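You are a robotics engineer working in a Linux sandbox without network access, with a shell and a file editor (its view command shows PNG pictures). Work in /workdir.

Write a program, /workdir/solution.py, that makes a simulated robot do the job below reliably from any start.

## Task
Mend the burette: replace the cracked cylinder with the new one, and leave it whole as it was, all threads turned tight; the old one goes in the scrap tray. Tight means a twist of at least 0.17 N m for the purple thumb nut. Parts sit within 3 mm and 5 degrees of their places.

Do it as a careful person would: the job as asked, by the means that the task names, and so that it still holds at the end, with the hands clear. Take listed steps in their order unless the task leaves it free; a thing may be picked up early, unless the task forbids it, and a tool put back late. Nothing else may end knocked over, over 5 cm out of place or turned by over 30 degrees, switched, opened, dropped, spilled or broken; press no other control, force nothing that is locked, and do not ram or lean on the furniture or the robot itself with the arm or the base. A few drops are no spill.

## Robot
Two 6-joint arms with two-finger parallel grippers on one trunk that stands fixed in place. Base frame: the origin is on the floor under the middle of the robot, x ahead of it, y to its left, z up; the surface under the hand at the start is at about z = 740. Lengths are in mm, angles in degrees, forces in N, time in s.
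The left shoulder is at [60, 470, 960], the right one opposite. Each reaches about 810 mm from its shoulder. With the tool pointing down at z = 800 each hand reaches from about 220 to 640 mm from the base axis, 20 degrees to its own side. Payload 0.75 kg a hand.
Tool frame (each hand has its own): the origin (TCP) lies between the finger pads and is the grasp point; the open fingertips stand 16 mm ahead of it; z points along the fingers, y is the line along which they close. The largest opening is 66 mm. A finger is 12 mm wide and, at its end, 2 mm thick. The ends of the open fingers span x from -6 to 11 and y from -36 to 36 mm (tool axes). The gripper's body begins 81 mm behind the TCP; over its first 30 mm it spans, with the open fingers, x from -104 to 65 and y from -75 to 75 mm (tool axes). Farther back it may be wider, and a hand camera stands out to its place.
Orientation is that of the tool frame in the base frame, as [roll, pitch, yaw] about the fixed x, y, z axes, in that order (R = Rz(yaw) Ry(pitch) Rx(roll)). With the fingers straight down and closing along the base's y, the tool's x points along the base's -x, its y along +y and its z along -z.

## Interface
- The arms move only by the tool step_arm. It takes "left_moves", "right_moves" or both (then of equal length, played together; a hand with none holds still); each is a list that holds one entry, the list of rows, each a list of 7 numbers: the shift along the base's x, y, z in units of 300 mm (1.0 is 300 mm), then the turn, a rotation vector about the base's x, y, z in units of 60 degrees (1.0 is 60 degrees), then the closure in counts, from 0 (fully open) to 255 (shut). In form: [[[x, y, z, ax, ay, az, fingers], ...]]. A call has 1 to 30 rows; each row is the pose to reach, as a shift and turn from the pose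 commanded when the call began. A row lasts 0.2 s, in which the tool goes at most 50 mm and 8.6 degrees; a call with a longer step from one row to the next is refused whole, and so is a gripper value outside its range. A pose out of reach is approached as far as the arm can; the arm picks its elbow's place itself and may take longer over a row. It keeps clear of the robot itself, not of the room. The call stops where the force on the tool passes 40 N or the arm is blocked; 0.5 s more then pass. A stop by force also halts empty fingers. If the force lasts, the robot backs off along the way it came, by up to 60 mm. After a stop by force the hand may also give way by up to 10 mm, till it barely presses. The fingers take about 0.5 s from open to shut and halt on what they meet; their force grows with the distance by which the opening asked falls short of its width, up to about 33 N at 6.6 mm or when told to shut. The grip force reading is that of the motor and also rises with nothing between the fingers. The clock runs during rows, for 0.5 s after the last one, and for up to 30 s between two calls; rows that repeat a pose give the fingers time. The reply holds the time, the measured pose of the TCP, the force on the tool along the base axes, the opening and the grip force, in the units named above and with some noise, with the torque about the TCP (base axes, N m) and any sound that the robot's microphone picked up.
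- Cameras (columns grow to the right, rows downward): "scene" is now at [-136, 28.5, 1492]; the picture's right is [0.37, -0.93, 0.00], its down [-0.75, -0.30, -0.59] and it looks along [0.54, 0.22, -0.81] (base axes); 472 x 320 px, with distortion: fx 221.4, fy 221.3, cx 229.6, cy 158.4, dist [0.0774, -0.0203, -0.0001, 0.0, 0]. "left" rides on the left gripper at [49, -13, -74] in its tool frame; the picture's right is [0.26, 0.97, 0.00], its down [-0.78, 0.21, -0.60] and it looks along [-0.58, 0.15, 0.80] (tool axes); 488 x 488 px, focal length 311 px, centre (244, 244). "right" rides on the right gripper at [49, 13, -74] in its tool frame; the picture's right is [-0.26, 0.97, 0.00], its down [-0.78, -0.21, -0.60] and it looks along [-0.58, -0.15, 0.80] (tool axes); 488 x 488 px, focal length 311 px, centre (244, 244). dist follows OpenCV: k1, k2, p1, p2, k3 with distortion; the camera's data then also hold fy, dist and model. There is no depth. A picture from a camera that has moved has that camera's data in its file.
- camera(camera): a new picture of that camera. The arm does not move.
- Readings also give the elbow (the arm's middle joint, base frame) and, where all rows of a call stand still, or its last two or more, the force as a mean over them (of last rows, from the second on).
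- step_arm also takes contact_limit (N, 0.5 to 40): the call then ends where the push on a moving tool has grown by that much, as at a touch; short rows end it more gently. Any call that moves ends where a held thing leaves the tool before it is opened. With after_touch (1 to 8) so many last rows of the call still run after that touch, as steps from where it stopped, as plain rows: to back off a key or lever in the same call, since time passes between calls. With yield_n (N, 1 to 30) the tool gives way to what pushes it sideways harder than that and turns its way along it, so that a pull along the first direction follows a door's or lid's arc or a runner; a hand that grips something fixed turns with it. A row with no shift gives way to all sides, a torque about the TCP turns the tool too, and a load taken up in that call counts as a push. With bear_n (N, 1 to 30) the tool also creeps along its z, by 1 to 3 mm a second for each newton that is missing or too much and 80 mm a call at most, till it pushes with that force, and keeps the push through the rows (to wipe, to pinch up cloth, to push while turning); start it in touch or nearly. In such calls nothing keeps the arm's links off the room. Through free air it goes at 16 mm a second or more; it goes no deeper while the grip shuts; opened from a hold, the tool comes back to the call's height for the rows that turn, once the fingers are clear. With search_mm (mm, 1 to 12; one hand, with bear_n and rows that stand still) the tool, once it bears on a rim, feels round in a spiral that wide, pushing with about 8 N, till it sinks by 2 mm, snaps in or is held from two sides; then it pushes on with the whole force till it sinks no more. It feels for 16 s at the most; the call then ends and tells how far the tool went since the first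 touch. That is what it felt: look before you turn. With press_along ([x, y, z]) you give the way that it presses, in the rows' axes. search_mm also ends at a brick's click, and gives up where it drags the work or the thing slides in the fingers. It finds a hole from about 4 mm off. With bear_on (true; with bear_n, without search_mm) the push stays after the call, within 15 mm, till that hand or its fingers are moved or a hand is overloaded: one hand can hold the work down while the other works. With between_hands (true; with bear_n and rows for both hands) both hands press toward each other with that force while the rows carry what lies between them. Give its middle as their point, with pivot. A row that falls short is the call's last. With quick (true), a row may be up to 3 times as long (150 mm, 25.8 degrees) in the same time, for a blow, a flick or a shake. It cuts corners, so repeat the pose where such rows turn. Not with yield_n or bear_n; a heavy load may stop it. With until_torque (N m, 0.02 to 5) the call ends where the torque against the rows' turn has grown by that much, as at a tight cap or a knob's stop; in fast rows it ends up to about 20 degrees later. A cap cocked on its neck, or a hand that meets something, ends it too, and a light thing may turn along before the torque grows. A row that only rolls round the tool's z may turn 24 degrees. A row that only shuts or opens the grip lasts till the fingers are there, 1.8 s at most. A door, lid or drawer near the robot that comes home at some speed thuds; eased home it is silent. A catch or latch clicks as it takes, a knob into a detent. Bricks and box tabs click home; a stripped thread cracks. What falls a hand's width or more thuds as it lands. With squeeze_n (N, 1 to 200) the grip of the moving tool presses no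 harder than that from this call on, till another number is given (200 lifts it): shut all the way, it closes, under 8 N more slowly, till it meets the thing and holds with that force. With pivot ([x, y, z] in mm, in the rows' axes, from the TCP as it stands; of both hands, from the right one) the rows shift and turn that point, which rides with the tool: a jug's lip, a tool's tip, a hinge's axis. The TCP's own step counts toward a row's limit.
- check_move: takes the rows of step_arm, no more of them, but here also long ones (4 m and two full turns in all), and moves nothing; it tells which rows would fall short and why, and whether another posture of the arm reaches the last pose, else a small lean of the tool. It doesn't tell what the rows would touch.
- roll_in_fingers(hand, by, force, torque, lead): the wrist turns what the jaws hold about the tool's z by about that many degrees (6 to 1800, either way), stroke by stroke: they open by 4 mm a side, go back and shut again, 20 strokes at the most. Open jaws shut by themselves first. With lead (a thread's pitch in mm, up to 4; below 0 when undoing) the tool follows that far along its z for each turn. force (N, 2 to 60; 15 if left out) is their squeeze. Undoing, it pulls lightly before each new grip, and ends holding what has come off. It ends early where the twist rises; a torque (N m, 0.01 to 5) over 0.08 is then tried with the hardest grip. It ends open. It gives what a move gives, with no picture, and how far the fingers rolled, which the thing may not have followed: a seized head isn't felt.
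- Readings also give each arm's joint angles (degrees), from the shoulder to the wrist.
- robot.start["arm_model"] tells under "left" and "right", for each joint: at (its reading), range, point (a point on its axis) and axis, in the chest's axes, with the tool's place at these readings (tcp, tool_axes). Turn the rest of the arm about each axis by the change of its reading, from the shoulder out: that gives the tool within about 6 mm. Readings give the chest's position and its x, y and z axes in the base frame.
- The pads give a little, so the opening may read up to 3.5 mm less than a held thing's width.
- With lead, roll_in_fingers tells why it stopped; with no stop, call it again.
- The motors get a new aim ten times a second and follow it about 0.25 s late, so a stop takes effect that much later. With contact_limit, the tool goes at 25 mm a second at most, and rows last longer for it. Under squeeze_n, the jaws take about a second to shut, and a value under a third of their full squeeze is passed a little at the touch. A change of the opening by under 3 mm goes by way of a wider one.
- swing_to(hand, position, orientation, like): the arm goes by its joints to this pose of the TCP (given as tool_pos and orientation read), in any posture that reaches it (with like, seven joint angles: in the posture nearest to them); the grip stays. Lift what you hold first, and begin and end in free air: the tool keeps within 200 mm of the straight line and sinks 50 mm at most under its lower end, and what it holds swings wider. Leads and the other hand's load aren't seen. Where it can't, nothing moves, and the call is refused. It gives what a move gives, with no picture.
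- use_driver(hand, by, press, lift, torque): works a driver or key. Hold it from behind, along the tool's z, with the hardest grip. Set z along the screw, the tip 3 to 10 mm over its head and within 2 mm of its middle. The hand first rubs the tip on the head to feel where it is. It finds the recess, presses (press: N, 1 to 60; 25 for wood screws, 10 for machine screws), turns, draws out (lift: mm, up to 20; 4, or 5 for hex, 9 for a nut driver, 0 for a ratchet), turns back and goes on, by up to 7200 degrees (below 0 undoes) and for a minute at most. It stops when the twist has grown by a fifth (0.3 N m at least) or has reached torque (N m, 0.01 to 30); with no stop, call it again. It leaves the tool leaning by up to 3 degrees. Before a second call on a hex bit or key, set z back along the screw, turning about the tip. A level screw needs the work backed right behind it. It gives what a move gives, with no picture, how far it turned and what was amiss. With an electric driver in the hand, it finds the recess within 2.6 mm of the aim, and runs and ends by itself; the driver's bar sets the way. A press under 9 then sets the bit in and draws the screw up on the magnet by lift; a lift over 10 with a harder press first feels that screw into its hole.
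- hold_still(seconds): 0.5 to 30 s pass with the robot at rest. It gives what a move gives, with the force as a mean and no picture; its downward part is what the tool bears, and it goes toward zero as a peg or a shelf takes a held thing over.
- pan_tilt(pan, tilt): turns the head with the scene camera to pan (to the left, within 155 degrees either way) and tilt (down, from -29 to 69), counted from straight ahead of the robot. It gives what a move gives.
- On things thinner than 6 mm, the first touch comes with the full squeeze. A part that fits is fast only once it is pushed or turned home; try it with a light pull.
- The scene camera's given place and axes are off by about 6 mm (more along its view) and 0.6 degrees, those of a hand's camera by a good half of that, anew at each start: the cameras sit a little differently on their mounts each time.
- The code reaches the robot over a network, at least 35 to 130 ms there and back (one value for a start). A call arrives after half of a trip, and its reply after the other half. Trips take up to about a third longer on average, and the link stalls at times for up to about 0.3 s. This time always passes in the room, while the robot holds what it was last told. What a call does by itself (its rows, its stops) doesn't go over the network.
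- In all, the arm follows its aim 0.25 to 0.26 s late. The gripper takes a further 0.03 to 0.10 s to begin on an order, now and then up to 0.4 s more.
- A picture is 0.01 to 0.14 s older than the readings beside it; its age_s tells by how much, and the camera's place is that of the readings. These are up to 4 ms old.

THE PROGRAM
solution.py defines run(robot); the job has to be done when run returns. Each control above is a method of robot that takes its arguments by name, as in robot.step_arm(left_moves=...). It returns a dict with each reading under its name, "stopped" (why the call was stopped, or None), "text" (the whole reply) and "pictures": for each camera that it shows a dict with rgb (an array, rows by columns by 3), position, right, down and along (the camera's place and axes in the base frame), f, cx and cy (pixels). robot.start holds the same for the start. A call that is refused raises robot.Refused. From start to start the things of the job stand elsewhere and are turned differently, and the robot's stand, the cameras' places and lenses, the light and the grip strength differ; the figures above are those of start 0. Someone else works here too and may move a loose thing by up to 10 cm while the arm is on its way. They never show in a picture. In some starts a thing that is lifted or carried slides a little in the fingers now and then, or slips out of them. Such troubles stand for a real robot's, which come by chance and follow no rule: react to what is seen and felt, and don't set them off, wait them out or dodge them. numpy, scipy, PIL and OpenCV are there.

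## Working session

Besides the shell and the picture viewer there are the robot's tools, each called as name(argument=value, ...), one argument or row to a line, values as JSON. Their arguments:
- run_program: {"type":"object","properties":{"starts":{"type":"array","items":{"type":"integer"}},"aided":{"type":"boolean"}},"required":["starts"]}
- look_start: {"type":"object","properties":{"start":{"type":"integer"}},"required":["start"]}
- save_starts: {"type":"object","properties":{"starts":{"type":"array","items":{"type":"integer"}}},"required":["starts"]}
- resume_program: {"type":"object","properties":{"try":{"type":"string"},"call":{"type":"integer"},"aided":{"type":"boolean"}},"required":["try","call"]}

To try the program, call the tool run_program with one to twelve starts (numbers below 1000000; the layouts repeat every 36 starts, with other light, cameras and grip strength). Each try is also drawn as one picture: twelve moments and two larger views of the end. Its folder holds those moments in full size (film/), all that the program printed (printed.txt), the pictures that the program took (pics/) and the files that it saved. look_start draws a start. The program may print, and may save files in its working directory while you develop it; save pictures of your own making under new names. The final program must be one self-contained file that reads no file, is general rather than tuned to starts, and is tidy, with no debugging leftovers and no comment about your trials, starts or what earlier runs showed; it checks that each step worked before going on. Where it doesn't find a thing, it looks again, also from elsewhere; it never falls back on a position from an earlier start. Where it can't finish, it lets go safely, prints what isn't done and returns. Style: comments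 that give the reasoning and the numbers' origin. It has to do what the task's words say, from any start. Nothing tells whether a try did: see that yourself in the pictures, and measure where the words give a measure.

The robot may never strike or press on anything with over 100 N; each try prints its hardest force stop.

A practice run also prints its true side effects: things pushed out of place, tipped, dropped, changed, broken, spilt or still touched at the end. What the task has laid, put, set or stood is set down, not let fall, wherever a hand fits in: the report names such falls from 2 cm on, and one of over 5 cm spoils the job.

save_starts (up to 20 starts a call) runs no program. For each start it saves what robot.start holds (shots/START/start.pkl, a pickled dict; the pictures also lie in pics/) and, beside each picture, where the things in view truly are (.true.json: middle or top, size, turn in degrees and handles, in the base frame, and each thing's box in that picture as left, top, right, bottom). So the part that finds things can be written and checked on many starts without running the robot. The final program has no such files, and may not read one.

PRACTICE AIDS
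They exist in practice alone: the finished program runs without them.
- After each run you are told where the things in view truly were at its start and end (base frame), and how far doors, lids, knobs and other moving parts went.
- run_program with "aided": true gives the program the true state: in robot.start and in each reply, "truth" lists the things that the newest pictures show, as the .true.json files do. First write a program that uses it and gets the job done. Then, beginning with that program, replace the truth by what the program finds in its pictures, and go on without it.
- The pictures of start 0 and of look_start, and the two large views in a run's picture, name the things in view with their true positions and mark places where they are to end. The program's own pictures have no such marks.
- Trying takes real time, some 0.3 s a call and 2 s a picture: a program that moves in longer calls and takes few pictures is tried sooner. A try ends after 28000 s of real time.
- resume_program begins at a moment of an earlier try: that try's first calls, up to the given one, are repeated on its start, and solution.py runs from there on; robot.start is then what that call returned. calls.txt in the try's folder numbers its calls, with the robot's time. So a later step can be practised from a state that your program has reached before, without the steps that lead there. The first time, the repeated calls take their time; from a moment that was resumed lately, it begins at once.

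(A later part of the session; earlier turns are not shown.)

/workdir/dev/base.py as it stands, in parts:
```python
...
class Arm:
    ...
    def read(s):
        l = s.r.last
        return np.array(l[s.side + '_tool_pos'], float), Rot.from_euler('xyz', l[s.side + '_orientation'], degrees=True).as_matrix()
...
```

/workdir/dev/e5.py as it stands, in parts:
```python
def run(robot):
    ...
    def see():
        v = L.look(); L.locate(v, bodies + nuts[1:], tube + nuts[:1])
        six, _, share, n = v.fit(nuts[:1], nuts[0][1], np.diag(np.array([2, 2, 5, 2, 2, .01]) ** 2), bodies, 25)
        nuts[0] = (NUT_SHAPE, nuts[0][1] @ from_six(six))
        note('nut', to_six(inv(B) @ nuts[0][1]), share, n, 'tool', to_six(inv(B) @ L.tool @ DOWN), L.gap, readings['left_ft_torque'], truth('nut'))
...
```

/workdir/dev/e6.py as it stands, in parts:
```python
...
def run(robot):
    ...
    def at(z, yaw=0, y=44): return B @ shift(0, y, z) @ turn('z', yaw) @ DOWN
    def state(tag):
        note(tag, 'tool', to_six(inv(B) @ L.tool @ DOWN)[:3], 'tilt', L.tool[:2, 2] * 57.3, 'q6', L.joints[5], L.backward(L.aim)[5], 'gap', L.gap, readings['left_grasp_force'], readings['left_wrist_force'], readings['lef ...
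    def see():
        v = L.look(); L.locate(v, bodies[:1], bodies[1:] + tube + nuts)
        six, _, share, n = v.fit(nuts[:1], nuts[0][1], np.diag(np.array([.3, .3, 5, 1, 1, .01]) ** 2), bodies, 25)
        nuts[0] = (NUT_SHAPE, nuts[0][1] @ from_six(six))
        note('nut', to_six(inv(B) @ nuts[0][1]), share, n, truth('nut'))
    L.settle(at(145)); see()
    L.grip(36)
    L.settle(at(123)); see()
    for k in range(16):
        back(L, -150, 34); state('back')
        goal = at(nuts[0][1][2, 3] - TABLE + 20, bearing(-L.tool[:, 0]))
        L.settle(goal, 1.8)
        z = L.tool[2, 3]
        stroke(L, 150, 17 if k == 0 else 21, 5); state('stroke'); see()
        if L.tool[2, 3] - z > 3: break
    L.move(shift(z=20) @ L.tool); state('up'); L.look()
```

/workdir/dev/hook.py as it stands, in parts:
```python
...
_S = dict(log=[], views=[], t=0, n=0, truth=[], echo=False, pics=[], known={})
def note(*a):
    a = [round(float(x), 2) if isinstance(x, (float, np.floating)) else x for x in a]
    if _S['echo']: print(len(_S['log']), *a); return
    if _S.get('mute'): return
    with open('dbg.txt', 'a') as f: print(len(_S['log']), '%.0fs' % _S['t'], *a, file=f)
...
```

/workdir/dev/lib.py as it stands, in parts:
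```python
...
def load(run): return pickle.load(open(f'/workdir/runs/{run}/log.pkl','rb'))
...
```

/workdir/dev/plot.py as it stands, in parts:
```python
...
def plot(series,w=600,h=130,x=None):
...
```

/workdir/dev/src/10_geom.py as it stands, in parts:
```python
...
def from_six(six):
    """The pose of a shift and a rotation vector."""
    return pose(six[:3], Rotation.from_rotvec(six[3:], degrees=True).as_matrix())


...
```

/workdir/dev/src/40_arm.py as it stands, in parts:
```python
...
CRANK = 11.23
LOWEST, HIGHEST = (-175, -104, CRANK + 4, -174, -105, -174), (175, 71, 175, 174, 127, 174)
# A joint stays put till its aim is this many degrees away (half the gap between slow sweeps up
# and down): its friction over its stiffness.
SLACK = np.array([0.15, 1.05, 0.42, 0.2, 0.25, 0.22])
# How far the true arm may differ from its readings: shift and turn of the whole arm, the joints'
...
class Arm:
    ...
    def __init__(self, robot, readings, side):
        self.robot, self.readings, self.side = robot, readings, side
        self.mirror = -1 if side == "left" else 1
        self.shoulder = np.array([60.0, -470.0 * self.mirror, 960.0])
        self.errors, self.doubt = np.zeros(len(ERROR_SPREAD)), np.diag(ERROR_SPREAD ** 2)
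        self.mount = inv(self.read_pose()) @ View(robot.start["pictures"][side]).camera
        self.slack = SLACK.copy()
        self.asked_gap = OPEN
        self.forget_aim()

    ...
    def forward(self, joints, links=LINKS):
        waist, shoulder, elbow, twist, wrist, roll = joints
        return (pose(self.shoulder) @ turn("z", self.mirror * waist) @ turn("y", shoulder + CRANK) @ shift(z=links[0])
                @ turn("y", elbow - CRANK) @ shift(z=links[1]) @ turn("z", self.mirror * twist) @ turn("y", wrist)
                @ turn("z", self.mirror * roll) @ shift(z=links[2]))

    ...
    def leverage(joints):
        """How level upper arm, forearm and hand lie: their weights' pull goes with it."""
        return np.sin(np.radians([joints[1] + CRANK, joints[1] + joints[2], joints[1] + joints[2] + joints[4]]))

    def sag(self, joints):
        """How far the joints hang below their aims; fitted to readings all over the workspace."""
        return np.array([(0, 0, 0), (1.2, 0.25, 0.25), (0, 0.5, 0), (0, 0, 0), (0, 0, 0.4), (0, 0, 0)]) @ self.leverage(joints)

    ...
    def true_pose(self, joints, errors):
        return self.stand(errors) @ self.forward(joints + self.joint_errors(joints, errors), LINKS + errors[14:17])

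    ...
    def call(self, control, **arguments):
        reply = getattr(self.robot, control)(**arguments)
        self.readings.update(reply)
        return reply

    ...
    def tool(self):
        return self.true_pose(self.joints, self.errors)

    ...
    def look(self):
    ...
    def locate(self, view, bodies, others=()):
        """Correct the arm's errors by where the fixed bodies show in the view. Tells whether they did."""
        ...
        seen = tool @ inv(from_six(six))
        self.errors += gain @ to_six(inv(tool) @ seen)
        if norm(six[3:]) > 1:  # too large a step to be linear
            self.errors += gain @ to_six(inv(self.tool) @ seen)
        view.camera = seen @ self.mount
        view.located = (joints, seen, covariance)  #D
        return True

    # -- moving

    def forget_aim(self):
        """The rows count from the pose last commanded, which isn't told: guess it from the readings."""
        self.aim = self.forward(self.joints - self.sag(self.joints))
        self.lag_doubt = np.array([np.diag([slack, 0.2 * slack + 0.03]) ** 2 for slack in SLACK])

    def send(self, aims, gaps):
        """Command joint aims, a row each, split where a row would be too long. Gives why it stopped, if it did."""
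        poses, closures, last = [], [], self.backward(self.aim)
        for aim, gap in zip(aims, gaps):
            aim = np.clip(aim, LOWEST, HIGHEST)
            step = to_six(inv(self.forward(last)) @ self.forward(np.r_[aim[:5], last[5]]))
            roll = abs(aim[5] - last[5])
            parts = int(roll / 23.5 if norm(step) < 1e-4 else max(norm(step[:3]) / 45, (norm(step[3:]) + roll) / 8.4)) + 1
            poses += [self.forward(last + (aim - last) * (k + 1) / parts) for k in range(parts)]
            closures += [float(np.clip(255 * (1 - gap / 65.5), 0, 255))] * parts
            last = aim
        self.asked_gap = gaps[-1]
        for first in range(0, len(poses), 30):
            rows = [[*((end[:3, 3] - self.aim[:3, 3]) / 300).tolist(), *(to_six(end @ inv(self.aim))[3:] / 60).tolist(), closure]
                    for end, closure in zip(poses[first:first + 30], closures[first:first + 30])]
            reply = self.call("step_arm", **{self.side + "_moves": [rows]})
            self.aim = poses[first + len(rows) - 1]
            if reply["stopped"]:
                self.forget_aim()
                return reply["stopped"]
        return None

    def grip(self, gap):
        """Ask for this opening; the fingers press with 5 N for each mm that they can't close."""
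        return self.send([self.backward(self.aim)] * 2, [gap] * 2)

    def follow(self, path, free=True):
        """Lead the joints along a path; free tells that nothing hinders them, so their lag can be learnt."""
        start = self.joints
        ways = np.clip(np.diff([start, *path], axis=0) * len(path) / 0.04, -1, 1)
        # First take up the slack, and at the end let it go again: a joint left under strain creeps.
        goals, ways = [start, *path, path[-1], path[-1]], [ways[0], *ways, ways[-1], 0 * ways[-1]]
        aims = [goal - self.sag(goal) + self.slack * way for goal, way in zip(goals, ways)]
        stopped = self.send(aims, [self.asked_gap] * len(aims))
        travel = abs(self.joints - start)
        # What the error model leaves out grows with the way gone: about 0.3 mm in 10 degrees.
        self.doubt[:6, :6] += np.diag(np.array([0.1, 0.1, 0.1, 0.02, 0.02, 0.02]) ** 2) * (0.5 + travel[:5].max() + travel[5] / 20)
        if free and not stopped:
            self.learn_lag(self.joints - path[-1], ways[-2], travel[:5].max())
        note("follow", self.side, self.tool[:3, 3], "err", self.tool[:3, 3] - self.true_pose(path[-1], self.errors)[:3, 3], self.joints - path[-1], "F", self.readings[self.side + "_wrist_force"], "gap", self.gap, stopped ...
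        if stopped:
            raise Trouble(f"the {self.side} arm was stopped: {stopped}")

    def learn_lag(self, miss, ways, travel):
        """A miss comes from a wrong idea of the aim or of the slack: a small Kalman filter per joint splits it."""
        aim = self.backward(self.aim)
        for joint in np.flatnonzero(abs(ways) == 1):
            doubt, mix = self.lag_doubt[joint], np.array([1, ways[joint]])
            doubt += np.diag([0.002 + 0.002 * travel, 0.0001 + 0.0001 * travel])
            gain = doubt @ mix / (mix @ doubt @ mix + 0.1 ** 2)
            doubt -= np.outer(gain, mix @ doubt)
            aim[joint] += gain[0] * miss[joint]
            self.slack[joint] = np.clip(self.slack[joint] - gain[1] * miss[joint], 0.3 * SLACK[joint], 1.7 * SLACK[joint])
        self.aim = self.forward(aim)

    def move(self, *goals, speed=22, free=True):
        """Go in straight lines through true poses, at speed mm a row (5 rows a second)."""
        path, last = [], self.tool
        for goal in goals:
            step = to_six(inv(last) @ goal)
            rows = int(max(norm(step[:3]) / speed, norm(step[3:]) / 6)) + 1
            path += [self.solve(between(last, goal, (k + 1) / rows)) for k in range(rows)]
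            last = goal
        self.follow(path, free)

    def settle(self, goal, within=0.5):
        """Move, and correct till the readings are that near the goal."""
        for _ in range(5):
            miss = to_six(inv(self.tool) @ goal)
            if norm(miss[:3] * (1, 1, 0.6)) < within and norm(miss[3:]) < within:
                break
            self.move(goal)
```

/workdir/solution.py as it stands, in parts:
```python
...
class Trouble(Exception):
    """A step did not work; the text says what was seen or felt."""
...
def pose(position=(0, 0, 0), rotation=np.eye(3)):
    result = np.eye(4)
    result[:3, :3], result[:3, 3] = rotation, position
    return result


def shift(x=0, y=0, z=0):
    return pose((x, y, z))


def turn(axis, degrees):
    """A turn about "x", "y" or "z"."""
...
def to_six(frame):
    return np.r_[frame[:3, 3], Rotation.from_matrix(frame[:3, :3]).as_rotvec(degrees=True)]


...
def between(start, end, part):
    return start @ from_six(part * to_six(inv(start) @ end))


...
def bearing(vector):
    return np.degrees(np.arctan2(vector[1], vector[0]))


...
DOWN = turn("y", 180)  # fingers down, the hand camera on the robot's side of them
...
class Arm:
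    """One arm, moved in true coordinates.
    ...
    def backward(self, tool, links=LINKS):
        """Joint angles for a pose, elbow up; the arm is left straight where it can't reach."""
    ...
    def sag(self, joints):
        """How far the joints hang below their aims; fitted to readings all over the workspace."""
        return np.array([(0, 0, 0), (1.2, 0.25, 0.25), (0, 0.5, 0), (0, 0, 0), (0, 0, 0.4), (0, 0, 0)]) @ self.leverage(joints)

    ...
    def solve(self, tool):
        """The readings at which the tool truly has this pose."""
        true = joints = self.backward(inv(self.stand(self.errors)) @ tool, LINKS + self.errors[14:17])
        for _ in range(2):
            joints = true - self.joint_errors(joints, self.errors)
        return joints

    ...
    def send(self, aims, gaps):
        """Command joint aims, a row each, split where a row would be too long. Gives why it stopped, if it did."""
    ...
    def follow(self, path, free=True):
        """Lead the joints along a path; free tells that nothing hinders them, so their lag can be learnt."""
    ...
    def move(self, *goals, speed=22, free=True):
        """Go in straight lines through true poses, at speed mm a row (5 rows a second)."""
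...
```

```bash
cd /workdir && grep follow runs/011_start0/dbg.txt | cut -c1-130 | tail -18; cat > dev/e7.py <<'EOF'
def run(robot):
    readings = dict(robot.start)
    L, R = Arm(robot, readings, 'left'), Arm(robot, readings, 'right')
    for a in (L, R):
        a.aim = pose(a.aim[:3, 3], DOWN[:3, :3]); a.learn_lag = lambda *a: None
    R.move(shift(300, -330, 1040) @ DOWN)
    rng = np.random.default_rng(1)
    rec = _S['rec'] = []
    for home in (shift(450, 214, 900), shift(450, 90, 900), shift(330, 330, 830)):
        L.move(shift(z=100) @ home @ DOWN, home @ DOWN)
        for k in range(60):
            start = L.joints
            if k % 6 == 5:
                rest = start - L.sag(start); goal = np.r_[start[:5], rng.uniform(-160, 160)]
                L.send([rest, np.r_[rest[:5], goal[5]]], [66, 66]); kind = 'roll'
            else:
                size = rng.choice([0.7, 1.5, 4])
                t = L.tool; yaw = bearing(-t[:, 0])
                p = t[:3, 3] + 0.15 * (home[:3, 3] - t[:3, 3]) + rng.normal(size=3) * size
                goal = L.solve(pose(p) @ turn('z', yaw) @ DOWN); L.follow([goal]); kind = 'small'
            rec.append((kind, start, goal, L.joints, L.backward(L.aim)))
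        L.move(shift(z=100) @ L.tool)
EOF
cat dev/src/*.py dev/e7.py dev/hook.py > solution.py
```

```text
1 4s follow right [ 300.5 -328.8 1040.1] err [0.5 1.2 0.1] [ 0.13  0.25 -0.25  0.05  0.09  0.02] F [-0.1, 0.8, 3.3] gap 66.0 
2 7s follow left [358.  320.1 938.6] err [-2.   0.1 -1.4] [ 0.03  0.01  0.29  0.19  0.07 -0.15] F [-0.8, -0.1, -3.1] gap 66.0 
7 13s follow left [420.  171.1 960.3] err [0.  1.1 0.3] [-0.04 -0.06  0.04 -0.16  0.15  0.29] F [-3.5, 3.8, -1.8] gap 66.0 
9 17s follow left [435.58 195.24 910.69] err [ 0.58 -0.74  0.69] [-0.08  0.1  -0.3   0.29  0.15 -0.34] F [-3.1, 3.1, -2.3] gap 66.
11 22s follow left [435.75 145.05 910.31] err [0.75 1.04 0.31] [-0.02  0.06 -0.16 -0.33  0.23 -0.02] F [-3.7, 4.4, 0.2] gap 66.0 
13 26s follow left [450.48 212.28 882.24] err [ 0.48 -1.72 -2.76] [ 0.04  0.67 -0.57  0.25  0.26  0.04] F [-0.3, -0.6, -1.8] gap 6
14 27s follow left [450.12 214.5  885.17] err [0.12 0.5  0.17] [-0.02 -0.14  0.21 -0.1  -0.23  0.03] F [5.0, -2.9, -0.3] gap 66.0 
15 29s follow left [449.53 213.97 883.94] err [-0.47 -0.03 -1.06] [ 0.01  0.16 -0.05  0.05  0.13  0.09] F [4.6, -3.7, -0.4] gap 66
16 30s follow left [449.53 214.07 883.84] err [-0.47  0.07 -1.16] [ 0.    0.16 -0.03  0.05  0.11  0.08] F [2.2, -2.3, -0.8] gap 66
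17 32s follow left [450.42 214.51 885.87] err [0.42 0.51 0.87] [-0.04 -0.16  0.09 -0.1  -0.1  -0.19] F [4.3, -3.5, -0.1] gap 66.0 
20 35s follow left [447.61 215.32 862.96] err [-2.39  1.32 -0.04] [ 0.08 -0.36  0.64 -0.16 -0.09  0.07] F [1.5, -0.3, -1.5] gap 35
21 36s follow left [448.62 214.83 862.25] err [-1.38  0.83 -0.75] [ 0.07 -0.1   0.34 -0.16 -0.05  0.05] F [-5.2, 3.7, -3.6] gap 35
22 38s follow left [449.94 214.05 862.67] err [-0.06  0.05 -0.33] [ 0.05  0.04 -0.01 -0.12  0.02  0.01] F [-3.9, 2.3, -2.3] gap 35
25 42s follow left [451.8  213.33 867.04] err [ 1.8  -0.67  4.38] [ 0.03  0.02 -0.95 -0.2   1.    0.13] F [-0.9, 0.7, 1.1] gap 34.
26 44s follow left [451.92 213.34 866.35] err [ 1.92 -0.66  3.7 ] [-0.01  0.05 -0.87 -0.12  0.83 -0.04] F [-3.6, 1.1, 0.5] gap 34.
27 45s follow left [450.83 213.93 864.65] err [ 0.83 -0.07  1.99] [-0.02  0.03 -0.46 -0.07  0.53 -0.05] F [-3.5, 2.6, -1.0] gap 34
31 54s follow left [448.49 214.1  863.  ] err [-1.51  0.1  -1.33] [ 0.11  0.11  0.09 -0.06  0.18  0.29] F [-8.0, 4.7, -2.0] gap 33
34 60s follow left [449.63 216.31 883.9 ] err [ 0.53  0.57 -3.19] [ 0.02  0.65 -0.45 -0.29  0.42  0.37] F [3.2, -3.4, 0.9] gap 24.
```

run_program(
  starts=[0,6,8],
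  aided=true,
)

```text
start 0: the program crashed; ended at 149 s after 93 calls; force stops 1, the hardest at 40 N; side effects: pb nut1 is still touched; picture: runs/012_start0/film.png
truly, at the start (base frame, mm): new cylinder middle [361.0, 49.0, 770.0], turned -40.0 degrees; valve head middle [450.0, 170.0, 841.0], turned -90.0 degrees; purple thumb nut middle [450.0, 214.0, 850.0], turned -90.0 degrees; purple thumb nut middle [450.0, 126.0, 850.0], turned -90.0 degrees; cracked cylinder middle [450.0, 170.0, 798.0], turned -90.0 degrees; scrap top [570.0, 68.0, 744.0], turned 89.0 degrees; scrap tray middle [570.0, 68.0, 754.0], turned 89.0 degrees
truly, at the end (base frame, mm): new cylinder middle [361.0, 49.0, 770.0], turned -40.0 degrees; valve head middle [450.0, 170.0, 841.0], turned -90.0 degrees; purple thumb nut middle [450.0, 214.0, 850.0], turned -90.0 degrees; purple thumb nut middle [450.0, 126.0, 850.0], turned -90.0 degrees; cracked cylinder middle [450.0, 170.0, 798.0], turned -90.0 degrees; scrap tray middle [570.0, 68.0, 754.0], turned 89.0 degrees; burette leaflet middle [767.0, 116.0, 873.0], turned -98.0 degrees
Traceback (most recent call last):
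  File "solution.py", line 660, in run
    try: _run(Logged(robot, globals().get('REPLAY')))
         ~~~~^^^^^^^^^^^^^^^^^^^^^^^^^^^^^^^^^^^^^^^^
  File "solution.py", line 608, in run
    goal = L.solve(pose(p) @ turn('z', yaw) @ DOWN); L.follow([goal]); kind = 'small'
                                                     ~~~~~~~~^^^^^^^^
  File "solution.py", line 557, in follow
    raise Trouble(f"the {self.side} arm was stopped: {stopped}")
<run_path>.Trouble: the left arm was stopped: stopped in row 4 (left hand): the force on the tool passed its limit at 40 N (the readings are from after the stop); the commanded pose is now the measured one

start 6: the program ran to its end; ended at 298 s after 188 calls; force stops 0; side effects: none; picture: runs/012_start6/film.png
truly, at the start (base frame, mm): new cylinder middle [580.0, 91.0, 770.0], turned -65.0 degrees; valve head middle [450.0, 170.0, 841.0], turned -90.0 degrees; purple thumb nut middle [450.0, 214.0, 850.0], turned -90.0 degrees; purple thumb nut middle [450.0, 126.0, 850.0], turned -90.0 degrees; cracked cylinder middle [450.0, 170.0, 798.0], turned -90.0 degrees; scrap top [392.0, 25.0, 744.0], turned 60.0 degrees; scrap tray middle [392.0, 25.0, 754.0], turned 60.0 degrees
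truly, at the end (base frame, mm): new cylinder middle [580.0, 91.0, 770.0], turned -65.0 degrees; valve head middle [450.0, 170.0, 841.0], turned -90.0 degrees; purple thumb nut middle [450.0, 214.0, 850.0], turned -90.0 degrees; purple thumb nut middle [450.0, 126.0, 850.0], turned -90.0 degrees; cracked cylinder middle [450.0, 170.0, 798.0], turned -90.0 degrees; scrap top [392.0, 25.0, 744.0], turned 60.0 degrees; folded purple works t-shirt middle [457.0, 655.0, 769.0], turned -89.0 degrees; scrap tray middle [392.0, 25.0, 754.0], turned 60.0 degrees; folded purple works t-shirt middle [452.0, 657.0, 749.0], turned -91.0 degrees

start 8: the program ran to its end; ended at 285 s after 188 calls; force stops 0; side effects: none; picture: runs/012_start8/film.png
truly, at the start (base frame, mm): new cylinder middle [487.0, 274.0, 770.0], turned 83.0 degrees; valve head middle [450.0, 170.0, 841.0], turned -90.0 degrees; purple thumb nut middle [450.0, 214.0, 850.0], turned -90.0 degrees; purple thumb nut middle [450.0, 126.0, 850.0], turned -90.0 degrees; cracked cylinder middle [450.0, 170.0, 798.0], turned -90.0 degrees; scrap top [425.0, -13.0, 744.0], turned 12.0 degrees; scrap tray middle [425.0, -13.0, 754.0], turned 12.0 degrees
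truly, at the end (base frame, mm): new cylinder middle [487.0, 274.0, 770.0], turned 83.0 degrees; valve head middle [450.0, 170.0, 841.0], turned -90.0 degrees; purple thumb nut middle [450.0, 214.0, 850.0], turned -90.0 degrees; purple thumb nut middle [450.0, 126.0, 850.0], turned -85.0 degrees; cracked cylinder middle [450.0, 170.0, 798.0], turned -90.0 degrees; scrap top [425.0, -13.0, 744.0], turned 12.0 degrees; folded purple works t-shirt middle [457.0, 655.0, 769.0], turned -89.0 degrees; folded purple works t-shirt middle [452.0, 657.0, 749.0], turned -91.0 degrees; scrap tray middle [425.0, -13.0, 754.0], turned 12.0 degrees
```

```bash
cd /workdir && sed -n 62,96p runs/012_start0/dbg.txt | cut -c1-150; cat > dev/an11.py <<'EOF'
exec(open('/workdir/dev/lib.py').read()); import sys; sys.path.insert(0,'/workdir/dev'); from plot import plot
rows=[]
for r in ('012_start0','012_start6','012_start8'):
    S=load(r); rec=S['rec']
    T=[]
    for j in range(5):
        im=np.full((200,300,3),255,np.uint8); cv2.line(im,(0,100),(300,100),(200,200,200)); cv2.line(im,(150,0),(150,200),(200,200,200))
        for y in (50,150): cv2.line(im,(0,y),(300,y),(230,230,230))
        for i,(k,s,g,e,a) in enumerate(rec):
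            cv2.circle(im,(int(150+np.clip((g-s)[j],-1.45,1.45)*100),int(100-np.clip((e-g)[j],-.98,.98)*100)),2,[(200,80,0),(0,100,255),(0,160,0)][i//60],-1 if k=='small' else 1)
        T.append(im)
    rows.append(np.hstack(T))
cv2.imwrite('dev/m.png',np.vstack(rows))
EOF
python3 dev/an11.py
```

```text
73 119s follow left [440.6 102.1 880.6] err [-0.78  1.72 -2.12] [ 0.04 -0.28  0.92 -0.33 -0.63  0.22] F [-3.2, 4.1, -0.9] gap 66.0 
74 120s follow left [440.6 101.5 880.7] err [-0.56  1.42 -1.05] [ 0.04 -0.33  0.81 -0.3  -0.56  0.11] F [-4.8, 5.4, -2.2] gap 66.0 
75 122s follow left [440.2 101.8 880.9] err [-1.5   2.17 -2.46] [ 0.04 -0.35  1.13 -0.26 -0.64  0.1 ] F [-4.5, 4.9, -1.4] gap 66.0 
77 125s follow left [443.1 101.3 881.5] err [-0.82  2.22  1.  ] [-0.17 -0.96  1.56  0.17 -1.11 -0.22] F [2.3, -1.1, 1.3] gap 66.0 
78 126s follow left [442.8 100.9 883.5] err [-0.87  1.66  0.11] [-0.1  -0.59  1.05  0.09 -0.67 -0.02] F [-11.0, 9.5, -3.0] gap 66.0 
79 128s follow left [441.3  99.5 884.1] err [-0.87  1.35 -2.41] [-0.07 -0.41  1.22  0.09 -1.01 -0.09] F [-4.2, 4.5, -2.2] gap 66.0 
80 129s follow left [442.6  98.5 884.5] err [-0.61  1.03  1.04] [-0.06 -0.66  1.    0.08 -0.74 -0.08] F [-4.2, 2.7, 0.4] gap 66.0 
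81 130s follow left [443.5  97.4 887.2] err [-0.6   2.29 -0.78] [-0.13 -0.62  1.28 -0.01 -0.86 -0.02] F [-7.0, 7.1, -2.8] gap 66.0 
83 134s follow left [439.1  99.8 883.5] err [-0.36  2.02 -4.82] [-0.16  0.55 -0.05  0.08  0.35 -0.48] F [5.7, -4.3, -0.7] gap 66.0 
84 136s follow left [433.9 105.8 878.3] err [-0.41  0.22 -5.26] [ 0.04  0.76 -0.33 -0.08  0.29 -0.04] F [7.1, -6.4, -0.8] gap 66.0 
85 137s follow left [435.6 103.6 881.4] err [ 0.36 -0.26  0.09] [-0.04  0.14 -0.28  0.08  0.2  -0.06] F [7.6, -7.7, 2.6] gap 66.0 
86 138s follow left [435.6 102.3 884.2] err [-0.8   0.98 -0.97] [ 0.02  0.11 -0.01 -0.1   0.34  0.05] F [-8.3, 7.0, -2.3] gap 66.0 
87 140s follow left [433.4 103.9 880. ] err [-1.37  0.73 -4.69] [0.02 0.48 0.05 0.07 0.17 0.  ] F [5.8, -5.5, -0.7] gap 66.0 
89 143s follow left [435.5 101.1 875.4] err [-1.49  0.2  -1.77] [-0.02 -0.19  0.69  0.33 -0.53 -0.11] F [9.1, -9.7, 1.5] gap 66.0 
90 145s follow left [438.8  94.4 875.8] err [-1.35  2.01  0.83] [-0.18 -0.71  1.14  0.35 -0.56 -0.16] F [-7.9, 9.6, -1.3] gap 66.0 
91 146s follow left [434.3  96.2 874.4] err [-0.74  2.35 -4.81] [-0.24  0.16  0.66  0.32 -0.34 -0.22] F [3.5, -2.8, -1.8] gap 66.0 
92 148s follow left [439.1  91.4 874.2] err [-1.15 -0.21 -1.54] [ 0.01 -0.28  0.81  0.27 -0.78 -0.06] F [9.1, -9.3, 2.4] gap 66.0 
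93 149s REPLY step_arm stopped in row 4 (left hand): the force on the tool passed its limit at 40 N (the readings are from after the stop); the comman
93 149s follow left [435.6  95.4 869.1] err [ 4.7  -8.19 -6.18] [ 0.13  0.8  -0.2   0.39 -2.68 -3.28] F [-6.3, 7.1, -6.5] gap 66.0 stopped in row 4 (l
93 149s real 132.61 cpu 0.99 pics 0
```

View /workdir/dev/m.png

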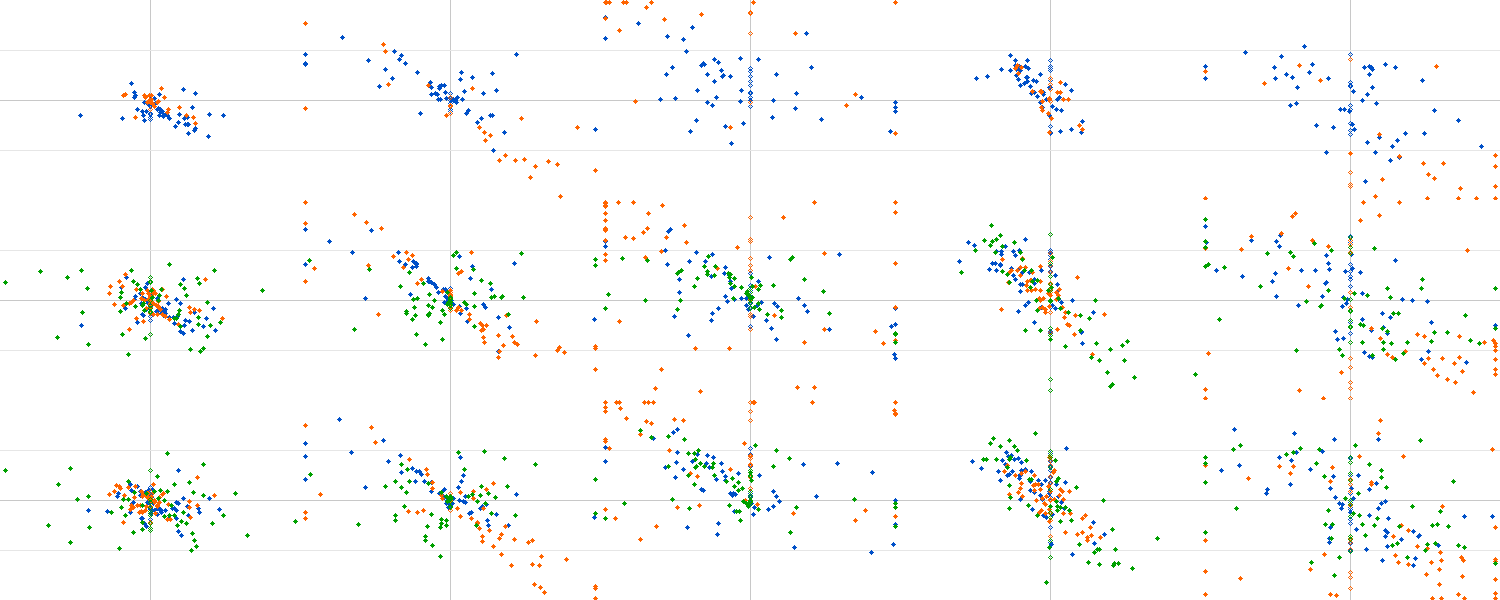

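```bash
cd /workdir && cat > dev/an12.py <<'EOF'
exec(open('/workdir/dev/lib.py').read()); import sys; sys.path.insert(0,'/workdir/dev'); from plot import plot
from scipy.optimize import least_squares
class FR: pass
ims=[]
for r in ('012_start6','012_start8'):
    S=load(r); fr=FR(); fr.start=S['start']; rd=dict(S['start']); A=Arm(fr,rd,'left')
    cmd=pose(A.aim[:3,3],DOWN[:3,:3]); calls=[]; Q=[A.joints]
    for n,k,o in S['log']:
        rd.update(o)
        if 'left_moves' in k:
            P=[pose(cmd[:3,3]+np.array(w[:3])*300,Rotation.from_rotvec(np.array(w[3:6])*60,degrees=True).as_matrix()@cmd[:3,:3]) for w in k['left_moves'][0]]
            cmd=P[-1]; calls.append(P[:1]+P[-3:]); Q.append(A.joints)
    Q=np.array(Q)
    def res(x):
        out=[]; E=from_six(np.r_[0,0,0,x[3:6]]); T=shift(*x[:3])
        for i,P in enumerate(calls):
            q=Q[i].copy(); e=Q[i+1]; u,f,h=A.leverage(e); c,s=np.cos(np.radians(e[5])),np.sin(np.radians(e[5]))
            sag=np.array([0,x[12]*u+x[13]*f+x[16]*c,x[14]*f+x[17]*c,x[18]*s+x[20]*c,x[15]*h+x[19]*c+x[21]*s,0])
            for p in P:
                a=A.backward(T@p@E)+sag
                q=np.clip(q,a-x[6:12],a+x[6:12])
            out.append(e-q)
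        return np.array(out)
    x0=np.r_[np.zeros(6),SLACK,1.2,.25,.5,.4,np.zeros(6)]
    s=least_squares(lambda x:np.r_[res(x).ravel(),.05*(x-x0)],x0,diff_step=None,loss='soft_l1',f_scale=.1,max_nfev=12)
    R_=res(s.x); print(r,s.x); print('sd',R_.std(0),'ac',[round(np.corrcoef(R_[1:,j],R_[:-1,j])[0,1],2) for j in range(6)]); print(np.corrcoef(R_.T))
    ims.append(np.vstack([plot([R_[:,j]],700,100) for j in range(6)]+[plot([Q[1:,5]],700,100)]))
cv2.imwrite('dev/m.png',np.hstack(ims))
EOF
time python3 dev/an12.py
```

```text
012_start6 [-0.56  0.49  0.37  0.28 -0.37  0.07  0.15  1.12  0.46  0.12  0.17  0.28  1.    0.74  0.43 -7.25 -0.11 -0.05  0.02  0.08  0.05  0.02]
sd [0.08 0.17 0.18 0.11 0.22 0.34] ac [np.float64(0.17), np.float64(0.05), np.float64(0.29), np.float64(0.0), np.float64(0.21), np.float64(0.1)]
[[ 1.   -0.06 -0.07 -0.42 -0.04  0.17]
 [-0.06  1.   -0.22  0.1  -0.05 -0.07]
 [-0.07 -0.22  1.    0.08 -0.5  -0.05]
 [-0.42  0.1   0.08  1.   -0.11 -0.22]
 [-0.04 -0.05 -0.5  -0.11  1.    0.47]
 [ 0.17 -0.07 -0.05 -0.22  0.47  1.  ]]
012_start8 [-1.33  1.18  0.78  0.13 -0.37  0.04  0.14  1.12  0.44  0.11  0.2   0.23  0.26  1.41  0.26 -1.17 -0.05  0.06 -0.04  0.01  0.   -0.02]
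sd [0.1  0.2  0.23 0.1  0.17 0.21] ac [np.float64(0.31), np.float64(0.09), np.float64(0.18), np.float64(0.16), np.float64(0.16), np.float64(0.04)]
[[ 1.    0.16 -0.04 -0.16 -0.05  0.46]
 [ 0.16  1.   -0.37 -0.11  0.08  0.06]
 [-0.04 -0.37  1.    0.04 -0.63  0.05]
 [-0.16 -0.11  0.04  1.    0.03 -0.26]
 [-0.05  0.08 -0.63  0.03  1.    0.03]
 [ 0.46  0.06  0.05 -0.26  0.03  1.  ]]
real	0m18.031s
user	0m20.207s
sys	0m0.052s
```

View /workdir/dev/m.png

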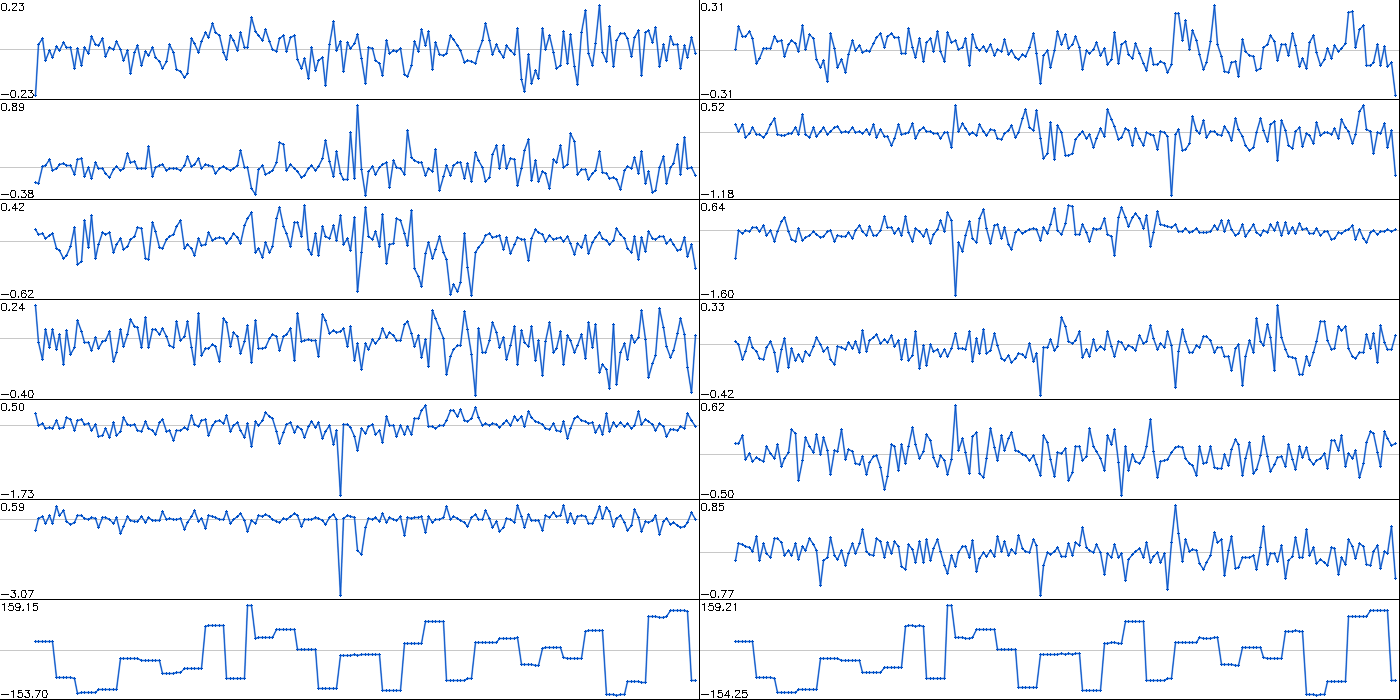

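```bash
cd /workdir && python3 - <<'EOF'
f='dev/src/40_arm.py'; s=open(f).read()
s=s.replace("LOWEST, HIGHEST = (-175, -104, CRANK + 4, -174, -105, -174), (175, 71, 175, 174, 127, 174)","LOWEST, HIGHEST = (-173, -102, CRANK + 7, -173, -103, -173), (173, 69, 175, 173, 124, 173)")
s=s.replace("SLACK = np.array([0.15, 1.05, 0.42, 0.2, 0.25, 0.22])","SLACK = np.array([0.15, 1.1, 0.44, 0.13, 0.2, 0.25])")
s=s.replace("        self.slack = SLACK.copy()\n","        self.bias, self.slack = np.zeros(6), SLACK.copy()\n")
s=s.replace("""        return np.array([(0, 0, 0), (1.2, 0.25, 0.25), (0, 0.5, 0), (0, 0, 0), (0, 0, 0.4), (0, 0, 0)]) @ self.leverage(joints)""",
"""        upper, fore, hand = self.leverage(joints)
        return self.bias + (0, 1.2 * upper + 0.25 * (fore + hand), 0.5 * fore, 0, 0.4 * hand, 0)""")
s=s[:s.index("    # -- moving")]+'''    # -- moving

    def forget_aim(self):
        """The rows count from the pose last commanded, which isn't told: guess it from the readings."""
        self.aim = self.forward(self.joints - self.sag(self.joints))
        self.lag_doubt = np.diag(np.r_[3, 3, 6, 0.4, 0.4, 0.4, 0.1 + 0.2 * SLACK, 0.03 + 0.15 * SLACK] ** 2)

    def aim_for(self, joints, ways=0):
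        """The aim that brings the joints to these angles, going these ways (+1, -1, or 0 for at rest)."""
        return joints - self.sag(joints) + self.slack * ways

    def send(self, steps, **options):
        """Command (joint aims, opening) steps, split into rows that are short enough. Gives why it stopped, if it did."""
        poses, closures, last = [], [], self.backward(self.aim)
        for aim, self.asked_gap in steps:
            aim = np.clip(aim, LOWEST, HIGHEST)
            step = to_six(inv(self.forward(last)) @ self.forward(np.r_[aim[:5], last[5]]))
            roll = abs(aim[5] - last[5])
            parts = int(roll / 23.5 if norm(step) < 1e-4 else max(norm(step[:3]) / 45, (norm(step[3:]) + roll) / 8.4)) + 1
            poses += [self.forward(last + (aim - last) * (k + 1) / parts) for k in range(parts)]
            closures += [float(np.clip(255 * (1 - self.asked_gap / 65.5), 0, 255))] * parts
            last = aim
        for first in range(0, len(poses), 30):
            rows = [[*((end[:3, 3] - self.aim[:3, 3]) / 300).tolist(), *(to_six(end @ inv(self.aim))[3:] / 60).tolist(), closure]
                    for end, closure in zip(poses[first:first + 30], closures[first:first + 30])]
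            reply = self.call("step_arm", **{self.side + "_moves": [rows]}, **options)
            self.aim = poses[first + len(rows) - 1]
            if reply["stopped"]:
                self.forget_aim()
                return reply["stopped"]
        return None

    def grip(self, gap):
        """Ask for this opening; the fingers press with 5 N for each mm that they can't close."""
        return self.send([(self.backward(self.aim), gap)] * 2)

    def follow(self, path, free=True, before=()):
        """Lead the joints along a path; free tells that nothing hinders them, so their lag can be learnt."""
        start = self.joints
        ways = np.clip(np.diff([start, *path], axis=0) * len(path) / 0.06, -1, 1) ** 3
        # First take up the slack, and at the end let it go again: a joint left under strain creeps.
        goals = [np.r_[start[:5], path[0][5]] if before else start, *path, path[-1], path[-1]]
        ways = [ways[0], *ways, ways[-1], 0]
        stopped = self.send([*before, *((self.aim_for(goal, way), before[-1][1] if before else self.asked_gap)
                                        for goal, way in zip(goals, ways))])
        travel = abs(self.joints - start)
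        # What the error model leaves out grows with the way gone: about 0.3 mm in 10 degrees.
        self.doubt[:6, :6] += np.diag(np.array([0.1, 0.1, 0.1, 0.02, 0.02, 0.02]) ** 2) * (0.5 + travel[:5].max() + travel[5] / 100)
        if free and not stopped:
            self.learn_lag(self.joints - path[-1], ways[-2], travel[:5].max())
        note("follow", self.side, self.tool[:3, 3], "err", self.tool[:3, 3] - self.true_pose(path[-1], self.errors)[:3, 3], self.joints - path[-1], "F", self.readings[self.side + "_wrist_force"], "gap", self.gap, stopped or "")  #D
        if stopped:
            raise Trouble(f"the {self.side} arm was stopped: {stopped}")

    def learn_lag(self, miss, ways, travel):
        """A miss comes from a wrong idea of the aim, of a joint's sag or of its slack: a Kalman filter splits it."""
        def shifted(six):
            return pose(six[:3]) @ self.aim @ from_six(np.r_[0, 0, 0, six[3:]])

        slopes = np.column_stack([self.backward(shifted(0.01 * axis)) - self.backward(self.aim) for axis in np.eye(6)]) / 0.01
        mix = np.c_[slopes, np.eye(6), -np.diag(ways)]
        # Each call lands about 0.35 mm and 0.13 degrees off by chance; a joint not led anywhere tells little.
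        chance = slopes * np.repeat([0.35 ** 2, 0.13 ** 2], 3) @ slopes.T + np.diag((0.06 + self.slack * (1 - abs(ways))) ** 2)
        self.lag_doubt += np.diag(np.r_[np.zeros(6), 0.002 * SLACK, 0.0002 * SLACK]) * (0.5 + travel)
        gain = self.lag_doubt @ mix.T @ inv(mix @ self.lag_doubt @ mix.T + chance)
        self.lag_doubt -= gain @ mix @ self.lag_doubt
        change = gain @ miss
        self.aim, self.bias = shifted(change[:6]), self.bias + change[6:12]
        self.slack = np.clip(self.slack + change[12:], 0.3 * SLACK, 1.7 * SLACK)

    def move(self, *goals, speed=22, free=True):
        """Go in straight lines through true poses, at speed mm a row (5 rows a second)."""
        path, last = [], self.tool
        for goal in goals:
            step = to_six(inv(last) @ goal)
            rows = int(max(norm(step[:3]) / speed, norm(step[3:]) / 6)) + 1
            path += [self.solve(between(last, goal, (k + 1) / rows)) for k in range(rows)]
            last = goal
        self.follow(path, free)

    def settle(self, goal, within=0.7):
        """Move, and correct till the readings are that near the goal."""
        for _ in range(6):
            miss = to_six(inv(self.tool) @ goal)
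            if norm(miss[:3] * (1, 1, 0.6)) < within and norm(miss[3:]) < within:
                break
            self.move(goal)

    def stroke(self, roll, gap, lift):
        """Grip, strain toward a pose that many mm higher, and roll the wrist to this angle."""
        goal = self.solve(shift(z=lift) @ self.tool)
        strained = self.aim_for(goal, np.clip((goal - self.joints) / 0.06, -1, 1) ** 3)
        return self.send([(self.backward(self.aim), gap), (strained, gap), (np.r_[strained[:5], roll], gap)])

    def wind_back(self, roll, gap, goal):
        """Stop straining, open, roll the wrist to this angle, and come to the goal's place and lean."""
        rest = self.aim_for(self.joints)
        self.follow([np.r_[self.solve(goal)[:5], roll]], before=[(rest, self.asked_gap), (rest, gap), (np.r_[rest[:5], roll], gap)])
'''
open(f,'w').write(s)
f='dev/e6.py'; s=open(f).read()
s=s[s.index('def run'):s.index("    for k in range(16)")]+'''    for k in range(16):
        goal = at(122.5 + .8 * k)
        L.wind_back(-160, 34, goal); state('back')
        z = L.tool[2, 3]
        L.stroke(160, 17 if k == 0 else 20, 5); state('stroke'); see()
        if L.tool[2, 3] - z > 4.2: break
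    L.move(shift(z=20) @ L.tool); state('up'); L.look()
'''
s=s.replace("L.locate(v, bodies[:1], bodies[1:] + tube + nuts)","L.locate(v, bodies + nuts[1:], tube + nuts[:1])")
open(f,'w').write(s)
EOF
cat dev/src/*.py dev/e6.py dev/hook.py > solution.py
```

```text
(no output)
```

run_program(
  starts=[0],
  aided=true,
)

```text
start 0: the program ran to its end; ended at 103 s after 46 calls; force stops 0; side effects: pb nut0 is still touched; picture: runs/013_start0/film.png
truly, at the start (base frame, mm): new cylinder middle [361.0, 49.0, 770.0], turned -40.0 degrees; valve head middle [450.0, 170.0, 841.0], turned -90.0 degrees; purple thumb nut middle [450.0, 214.0, 850.0], turned -90.0 degrees; purple thumb nut middle [450.0, 126.0, 850.0], turned -90.0 degrees; cracked cylinder middle [450.0, 170.0, 798.0], turned -90.0 degrees; scrap top [570.0, 68.0, 744.0], turned 89.0 degrees; scrap tray middle [570.0, 68.0, 754.0], turned 89.0 degrees
truly, at the end (base frame, mm): new cylinder middle [361.0, 49.0, 770.0], turned -40.0 degrees; valve head middle [450.0, 170.0, 842.0], turned -90.0 degrees; purple thumb nut middle [450.0, 213.0, 881.0], turned -17.0 degrees; purple thumb nut middle [450.0, 126.0, 850.0], turned -90.0 degrees; cracked cylinder middle [450.0, 170.0, 798.0], turned -90.0 degrees; scrap top [570.0, 68.0, 744.0], turned 89.0 degrees; scrap tray middle [570.0, 68.0, 754.0], turned 89.0 degrees; burette leaflet middle [767.0, 116.0, 873.0], turned -98.0 degrees
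```

```bash
cd /workdir && cat runs/013_start0/dbg.txt | grep -v "locate" | cut -c1-150 | sed 's/, (\[450.0, 126.*//; s/ F \[.*//'
```

```text
1 4s follow right [ 300.2 -329.5 1040.5] err [0.2 0.5 0.5] [ 0.03  0.13 -0.22  0.05  0.17 -0.07]
2 7s follow left [358.1 320.5 938.7] err [-1.9  0.5 -1.3] [ 0.04 -0.05  0.33  0.05  0.03 -0.08]
6 10s mount left [-1.64  0.57 -0.65  0.17  0.53 -0.12] 0.95 [ 49.23 -13.94 -74.62]
7 13s follow left [420.1 170.2 960.6] err [0.1 0.2 0.6] [ 0.01  0.11 -0.3  -0.09  0.39  0.33]
9 16s follow left [436.02 195.42 909.76] err [ 1.02 -0.56 -0.24] [-0.04  0.18 -0.25  0.06 -0.01 -0.19]
11 22s follow left [435.65 145.24 910.03] err [0.65 1.22 0.03] [-0.12 -0.1   0.16 -0.09 -0.11  0.17]
13 26s follow left [451.08 213.25 882.85] err [ 1.08 -0.75 -2.15] [ 0.01  0.42 -0.27 -0.01 -0.12 -0.27]
14 27s follow left [449.16 214.53 884.77] err [-0.84  0.53 -0.23] [ 0.   -0.13  0.27  0.   -0.09  0.12]
15 29s follow left [449.56 214.02 885.57] err [-0.44  0.02  0.57] [ 0.02 -0.08  0.02  0.01  0.11  0.13]
16 29s nut [  0.05  44.05 102.83   0.19   0.34  -0.  ] 0.98 109 [([450.0, 214.0, 850.0], -90.0, 0)
18 32s follow left [449.56 214.54 862.32] err [-0.44  0.54 -0.68] [-0.07  0.01  0.13  0.11 -0.03 -0.27]
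19 33s follow left [450.75 213.66 863.05] err [ 0.75 -0.34  0.05] [-0.01 -0.03  0.04 -0.03 -0.29 -0.14]
20 35s follow left [450.65 213.66 863.05] err [ 0.65 -0.34  0.05] [ 0.   -0.04  0.07 -0.03 -0.3  -0.13]
21 36s follow left [450.77 213.67 863.08] err [ 0.77 -0.33  0.08] [-0.04 -0.06  0.1   0.06 -0.37 -0.21]
22 38s follow left [450.04 214.04 863.33] err [0.04 0.04 0.33] [-0.01 -0.06  0.03  0.   -0.03 -0.17]
23 38s nut [  0.09  44.02 102.68   0.15   0.49   0.  ] 0.86 113 [([450.0, 214.0, 850.0], -90.0, 0)
24 42s follow left [448.9  215.   861.01] err [-1.1   1.   -1.49] [-0.02  0.18  0.   -0.01  0.33 -0.04]
24 42s back tool [ -1.1   45.   121.01] tilt [-0.42  0.29] q6 -160.04 -159.91 gap 34.1 0.1 [-5.4, 3.8, -2.8] [-0.06, -0.08, 0.01]
25 46s stroke tool [ -1.07  44.48 122.24] tilt [-0.64  0.12] q6 159.09 160.0 gap 23.4 32.4 [0.2, -1.8, -16.7] [-0.17, -0.2, -0.08]
26 46s nut [  0.08  44.14 103.12  -0.53  -0.29   0.  ] 0.94 82 [([450.0, 214.0, 851.0], -130.0, 0)
27 51s follow left [449.83 214.26 863.45] err [-0.17  0.26  0.15] [-0.07 -0.09  0.13  0.15 -0.09 -0.09]
27 51s back tool [ -0.17  44.26 123.45] tilt [-0.03 -0.14] q6 -160.09 -159.94 gap 34.3 0.0 [-1.6, -0.1, -1.8] [-0.15, -0.21, 0.01]
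28 55s stroke tool [  0.5   44.11 126.02] tilt [-0.12  0.04] q6 159.04 160.0 gap 24.2 19.0 [3.6, -2.9, -11.6] [-0.06, -0.37, -0.1]
29 55s nut [  0.19  44.15 104.18  -0.54  -0.25   0.  ] 0.95 86 [([450.0, 214.0, 852.0], -171.0, 0)
30 60s follow left [451.31 213.21 866.47] err [ 1.31 -0.79  2.37] [-0.02 -0.07 -0.37  0.02  0.21  0.07]
30 60s back tool [  1.31  43.21 126.47] tilt [ 0.19 -0.15] q6 -159.93 -159.89 gap 34.1 0.1 [5.2, -3.6, 0.4] [0.11, 0.19, 0.05]
31 64s stroke tool [  0.92  42.96 128.77] tilt [-0.14 -0.11] q6 158.95 160.0 gap 23.4 14.8 [2.6, -1.1, -14.7] [-0.06, -0.01, -0.03]
32 64s nut [  0.21  44.2  105.1   -0.44  -0.41   0.  ] 0.97 84 [([450.0, 214.0, 853.0], 144.0, 0)
33 69s follow left [449.05 215.37 864.51] err [-0.95  1.37 -0.39] [-0.02 -0.04  0.15 -0.15  0.21  0.35]
33 69s back tool [ -0.95  45.37 124.51] tilt [-0.2   0.29] q6 -159.65 -159.88 gap 34.6 0.0 [1.3, -0.8, -0.7] [0.06, 0.18, 0.05]
34 73s stroke tool [ -0.03  44.64 126.84] tilt [-0.24  0.17] q6 159.22 160.0 gap 23.7 18.8 [6.5, -4.8, -13.4] [0.23, -0.02, -0.06]
35 73s nut [  0.23  44.16 106.    -0.4   -0.36   0.  ] 1.01 91 [([450.0, 214.0, 854.0], 108.0, 0)
36 78s follow left [450.85 213.59 866.55] err [ 0.85 -0.41  0.85] [-0.04 -0.03 -0.12  0.06 -0.06  0.06]
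36 78s back tool [  0.85  43.59 126.55] tilt [ 0.14 -0.16] q6 -159.94 -159.94 gap 34.6 0.1 [7.5, -5.2, -0.1] [0.13, 0.26, 0.02]
37 82s stroke tool [  0.76  43.47 127.66] tilt [-0.01 -0.18] q6 159.06 160.0 gap 24.2 19.2 [-1.1, 0.0, -16.6] [-0.13, -0.26, -0.11]
38 82s nut [  0.27  44.15 107.01  -0.37  -0.41   0.  ] 1.0 91 [([450.0, 214.0, 855.0], 67.0, 0)
39 88s follow left [450.26 213.75 866.95] err [ 0.26 -0.25  0.45] [-0.04  0.   -0.09  0.12  0.05 -0.05]
39 88s back tool [  0.26  43.75 126.95] tilt [-0.03 -0.12] q6 -160.05 -159.96 gap 34.1 0.1 [-3.2, 2.1, -1.4] [-0.2, -0.22, 0.01]
40 92s stroke tool [  0.36  44.49 128.92] tilt [-0.29  0.07] q6 159.54 160.0 gap 23.7 15.8 [2.3, -1.5, -13.4] [-0.09, -0.37, -0.1]
41 92s nut [  0.23  44.17 107.84  -0.27  -0.26   0.  ] 0.94 84 [([450.0, 214.0, 856.0], 23.0, 0)
42 97s follow left [450.12 214.72 867.18] err [ 0.12  0.72 -0.12] [-0.03 -0.05  0.12 -0.12 -0.08  0.14]
42 97s back tool [  0.12  44.72 127.18] tilt [0.08 0.08] q6 -159.86 -159.94 gap 34.6 0.0 [-0.1, -0.5, -1.1] [0.0, -0.02, -0.01]
43 101s stroke tool [  0.94  43.75 134.68] tilt [ 0.37 -0.16] q6 159.18 160.0 gap 23.9 18.6 [6.9, -4.4, -4.0] [0.12, 0.11, 0.03]
44 101s nut [  0.5   44.22 113.45  -0.56  -0.03   0.  ] 0.91 82 [([450.0, 214.0, 862.0], -17.0, 1)
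45 103s follow left [450.9  213.57 894.69] err [ 0.04 -0.35  0.05] [ 0.01  0.03 -0.07  0.06  0.03 -0.05]
45 103s up tool [  0.9   43.57 154.69] tilt [ 0.29 -0.2 ] q6 159.12 159.21 gap 23.9 19.0 [4.5, -3.9, 0.4] [0.15, 0.23, 0.02]
46 103s real 118.3 cpu 3.07 pics 15
```

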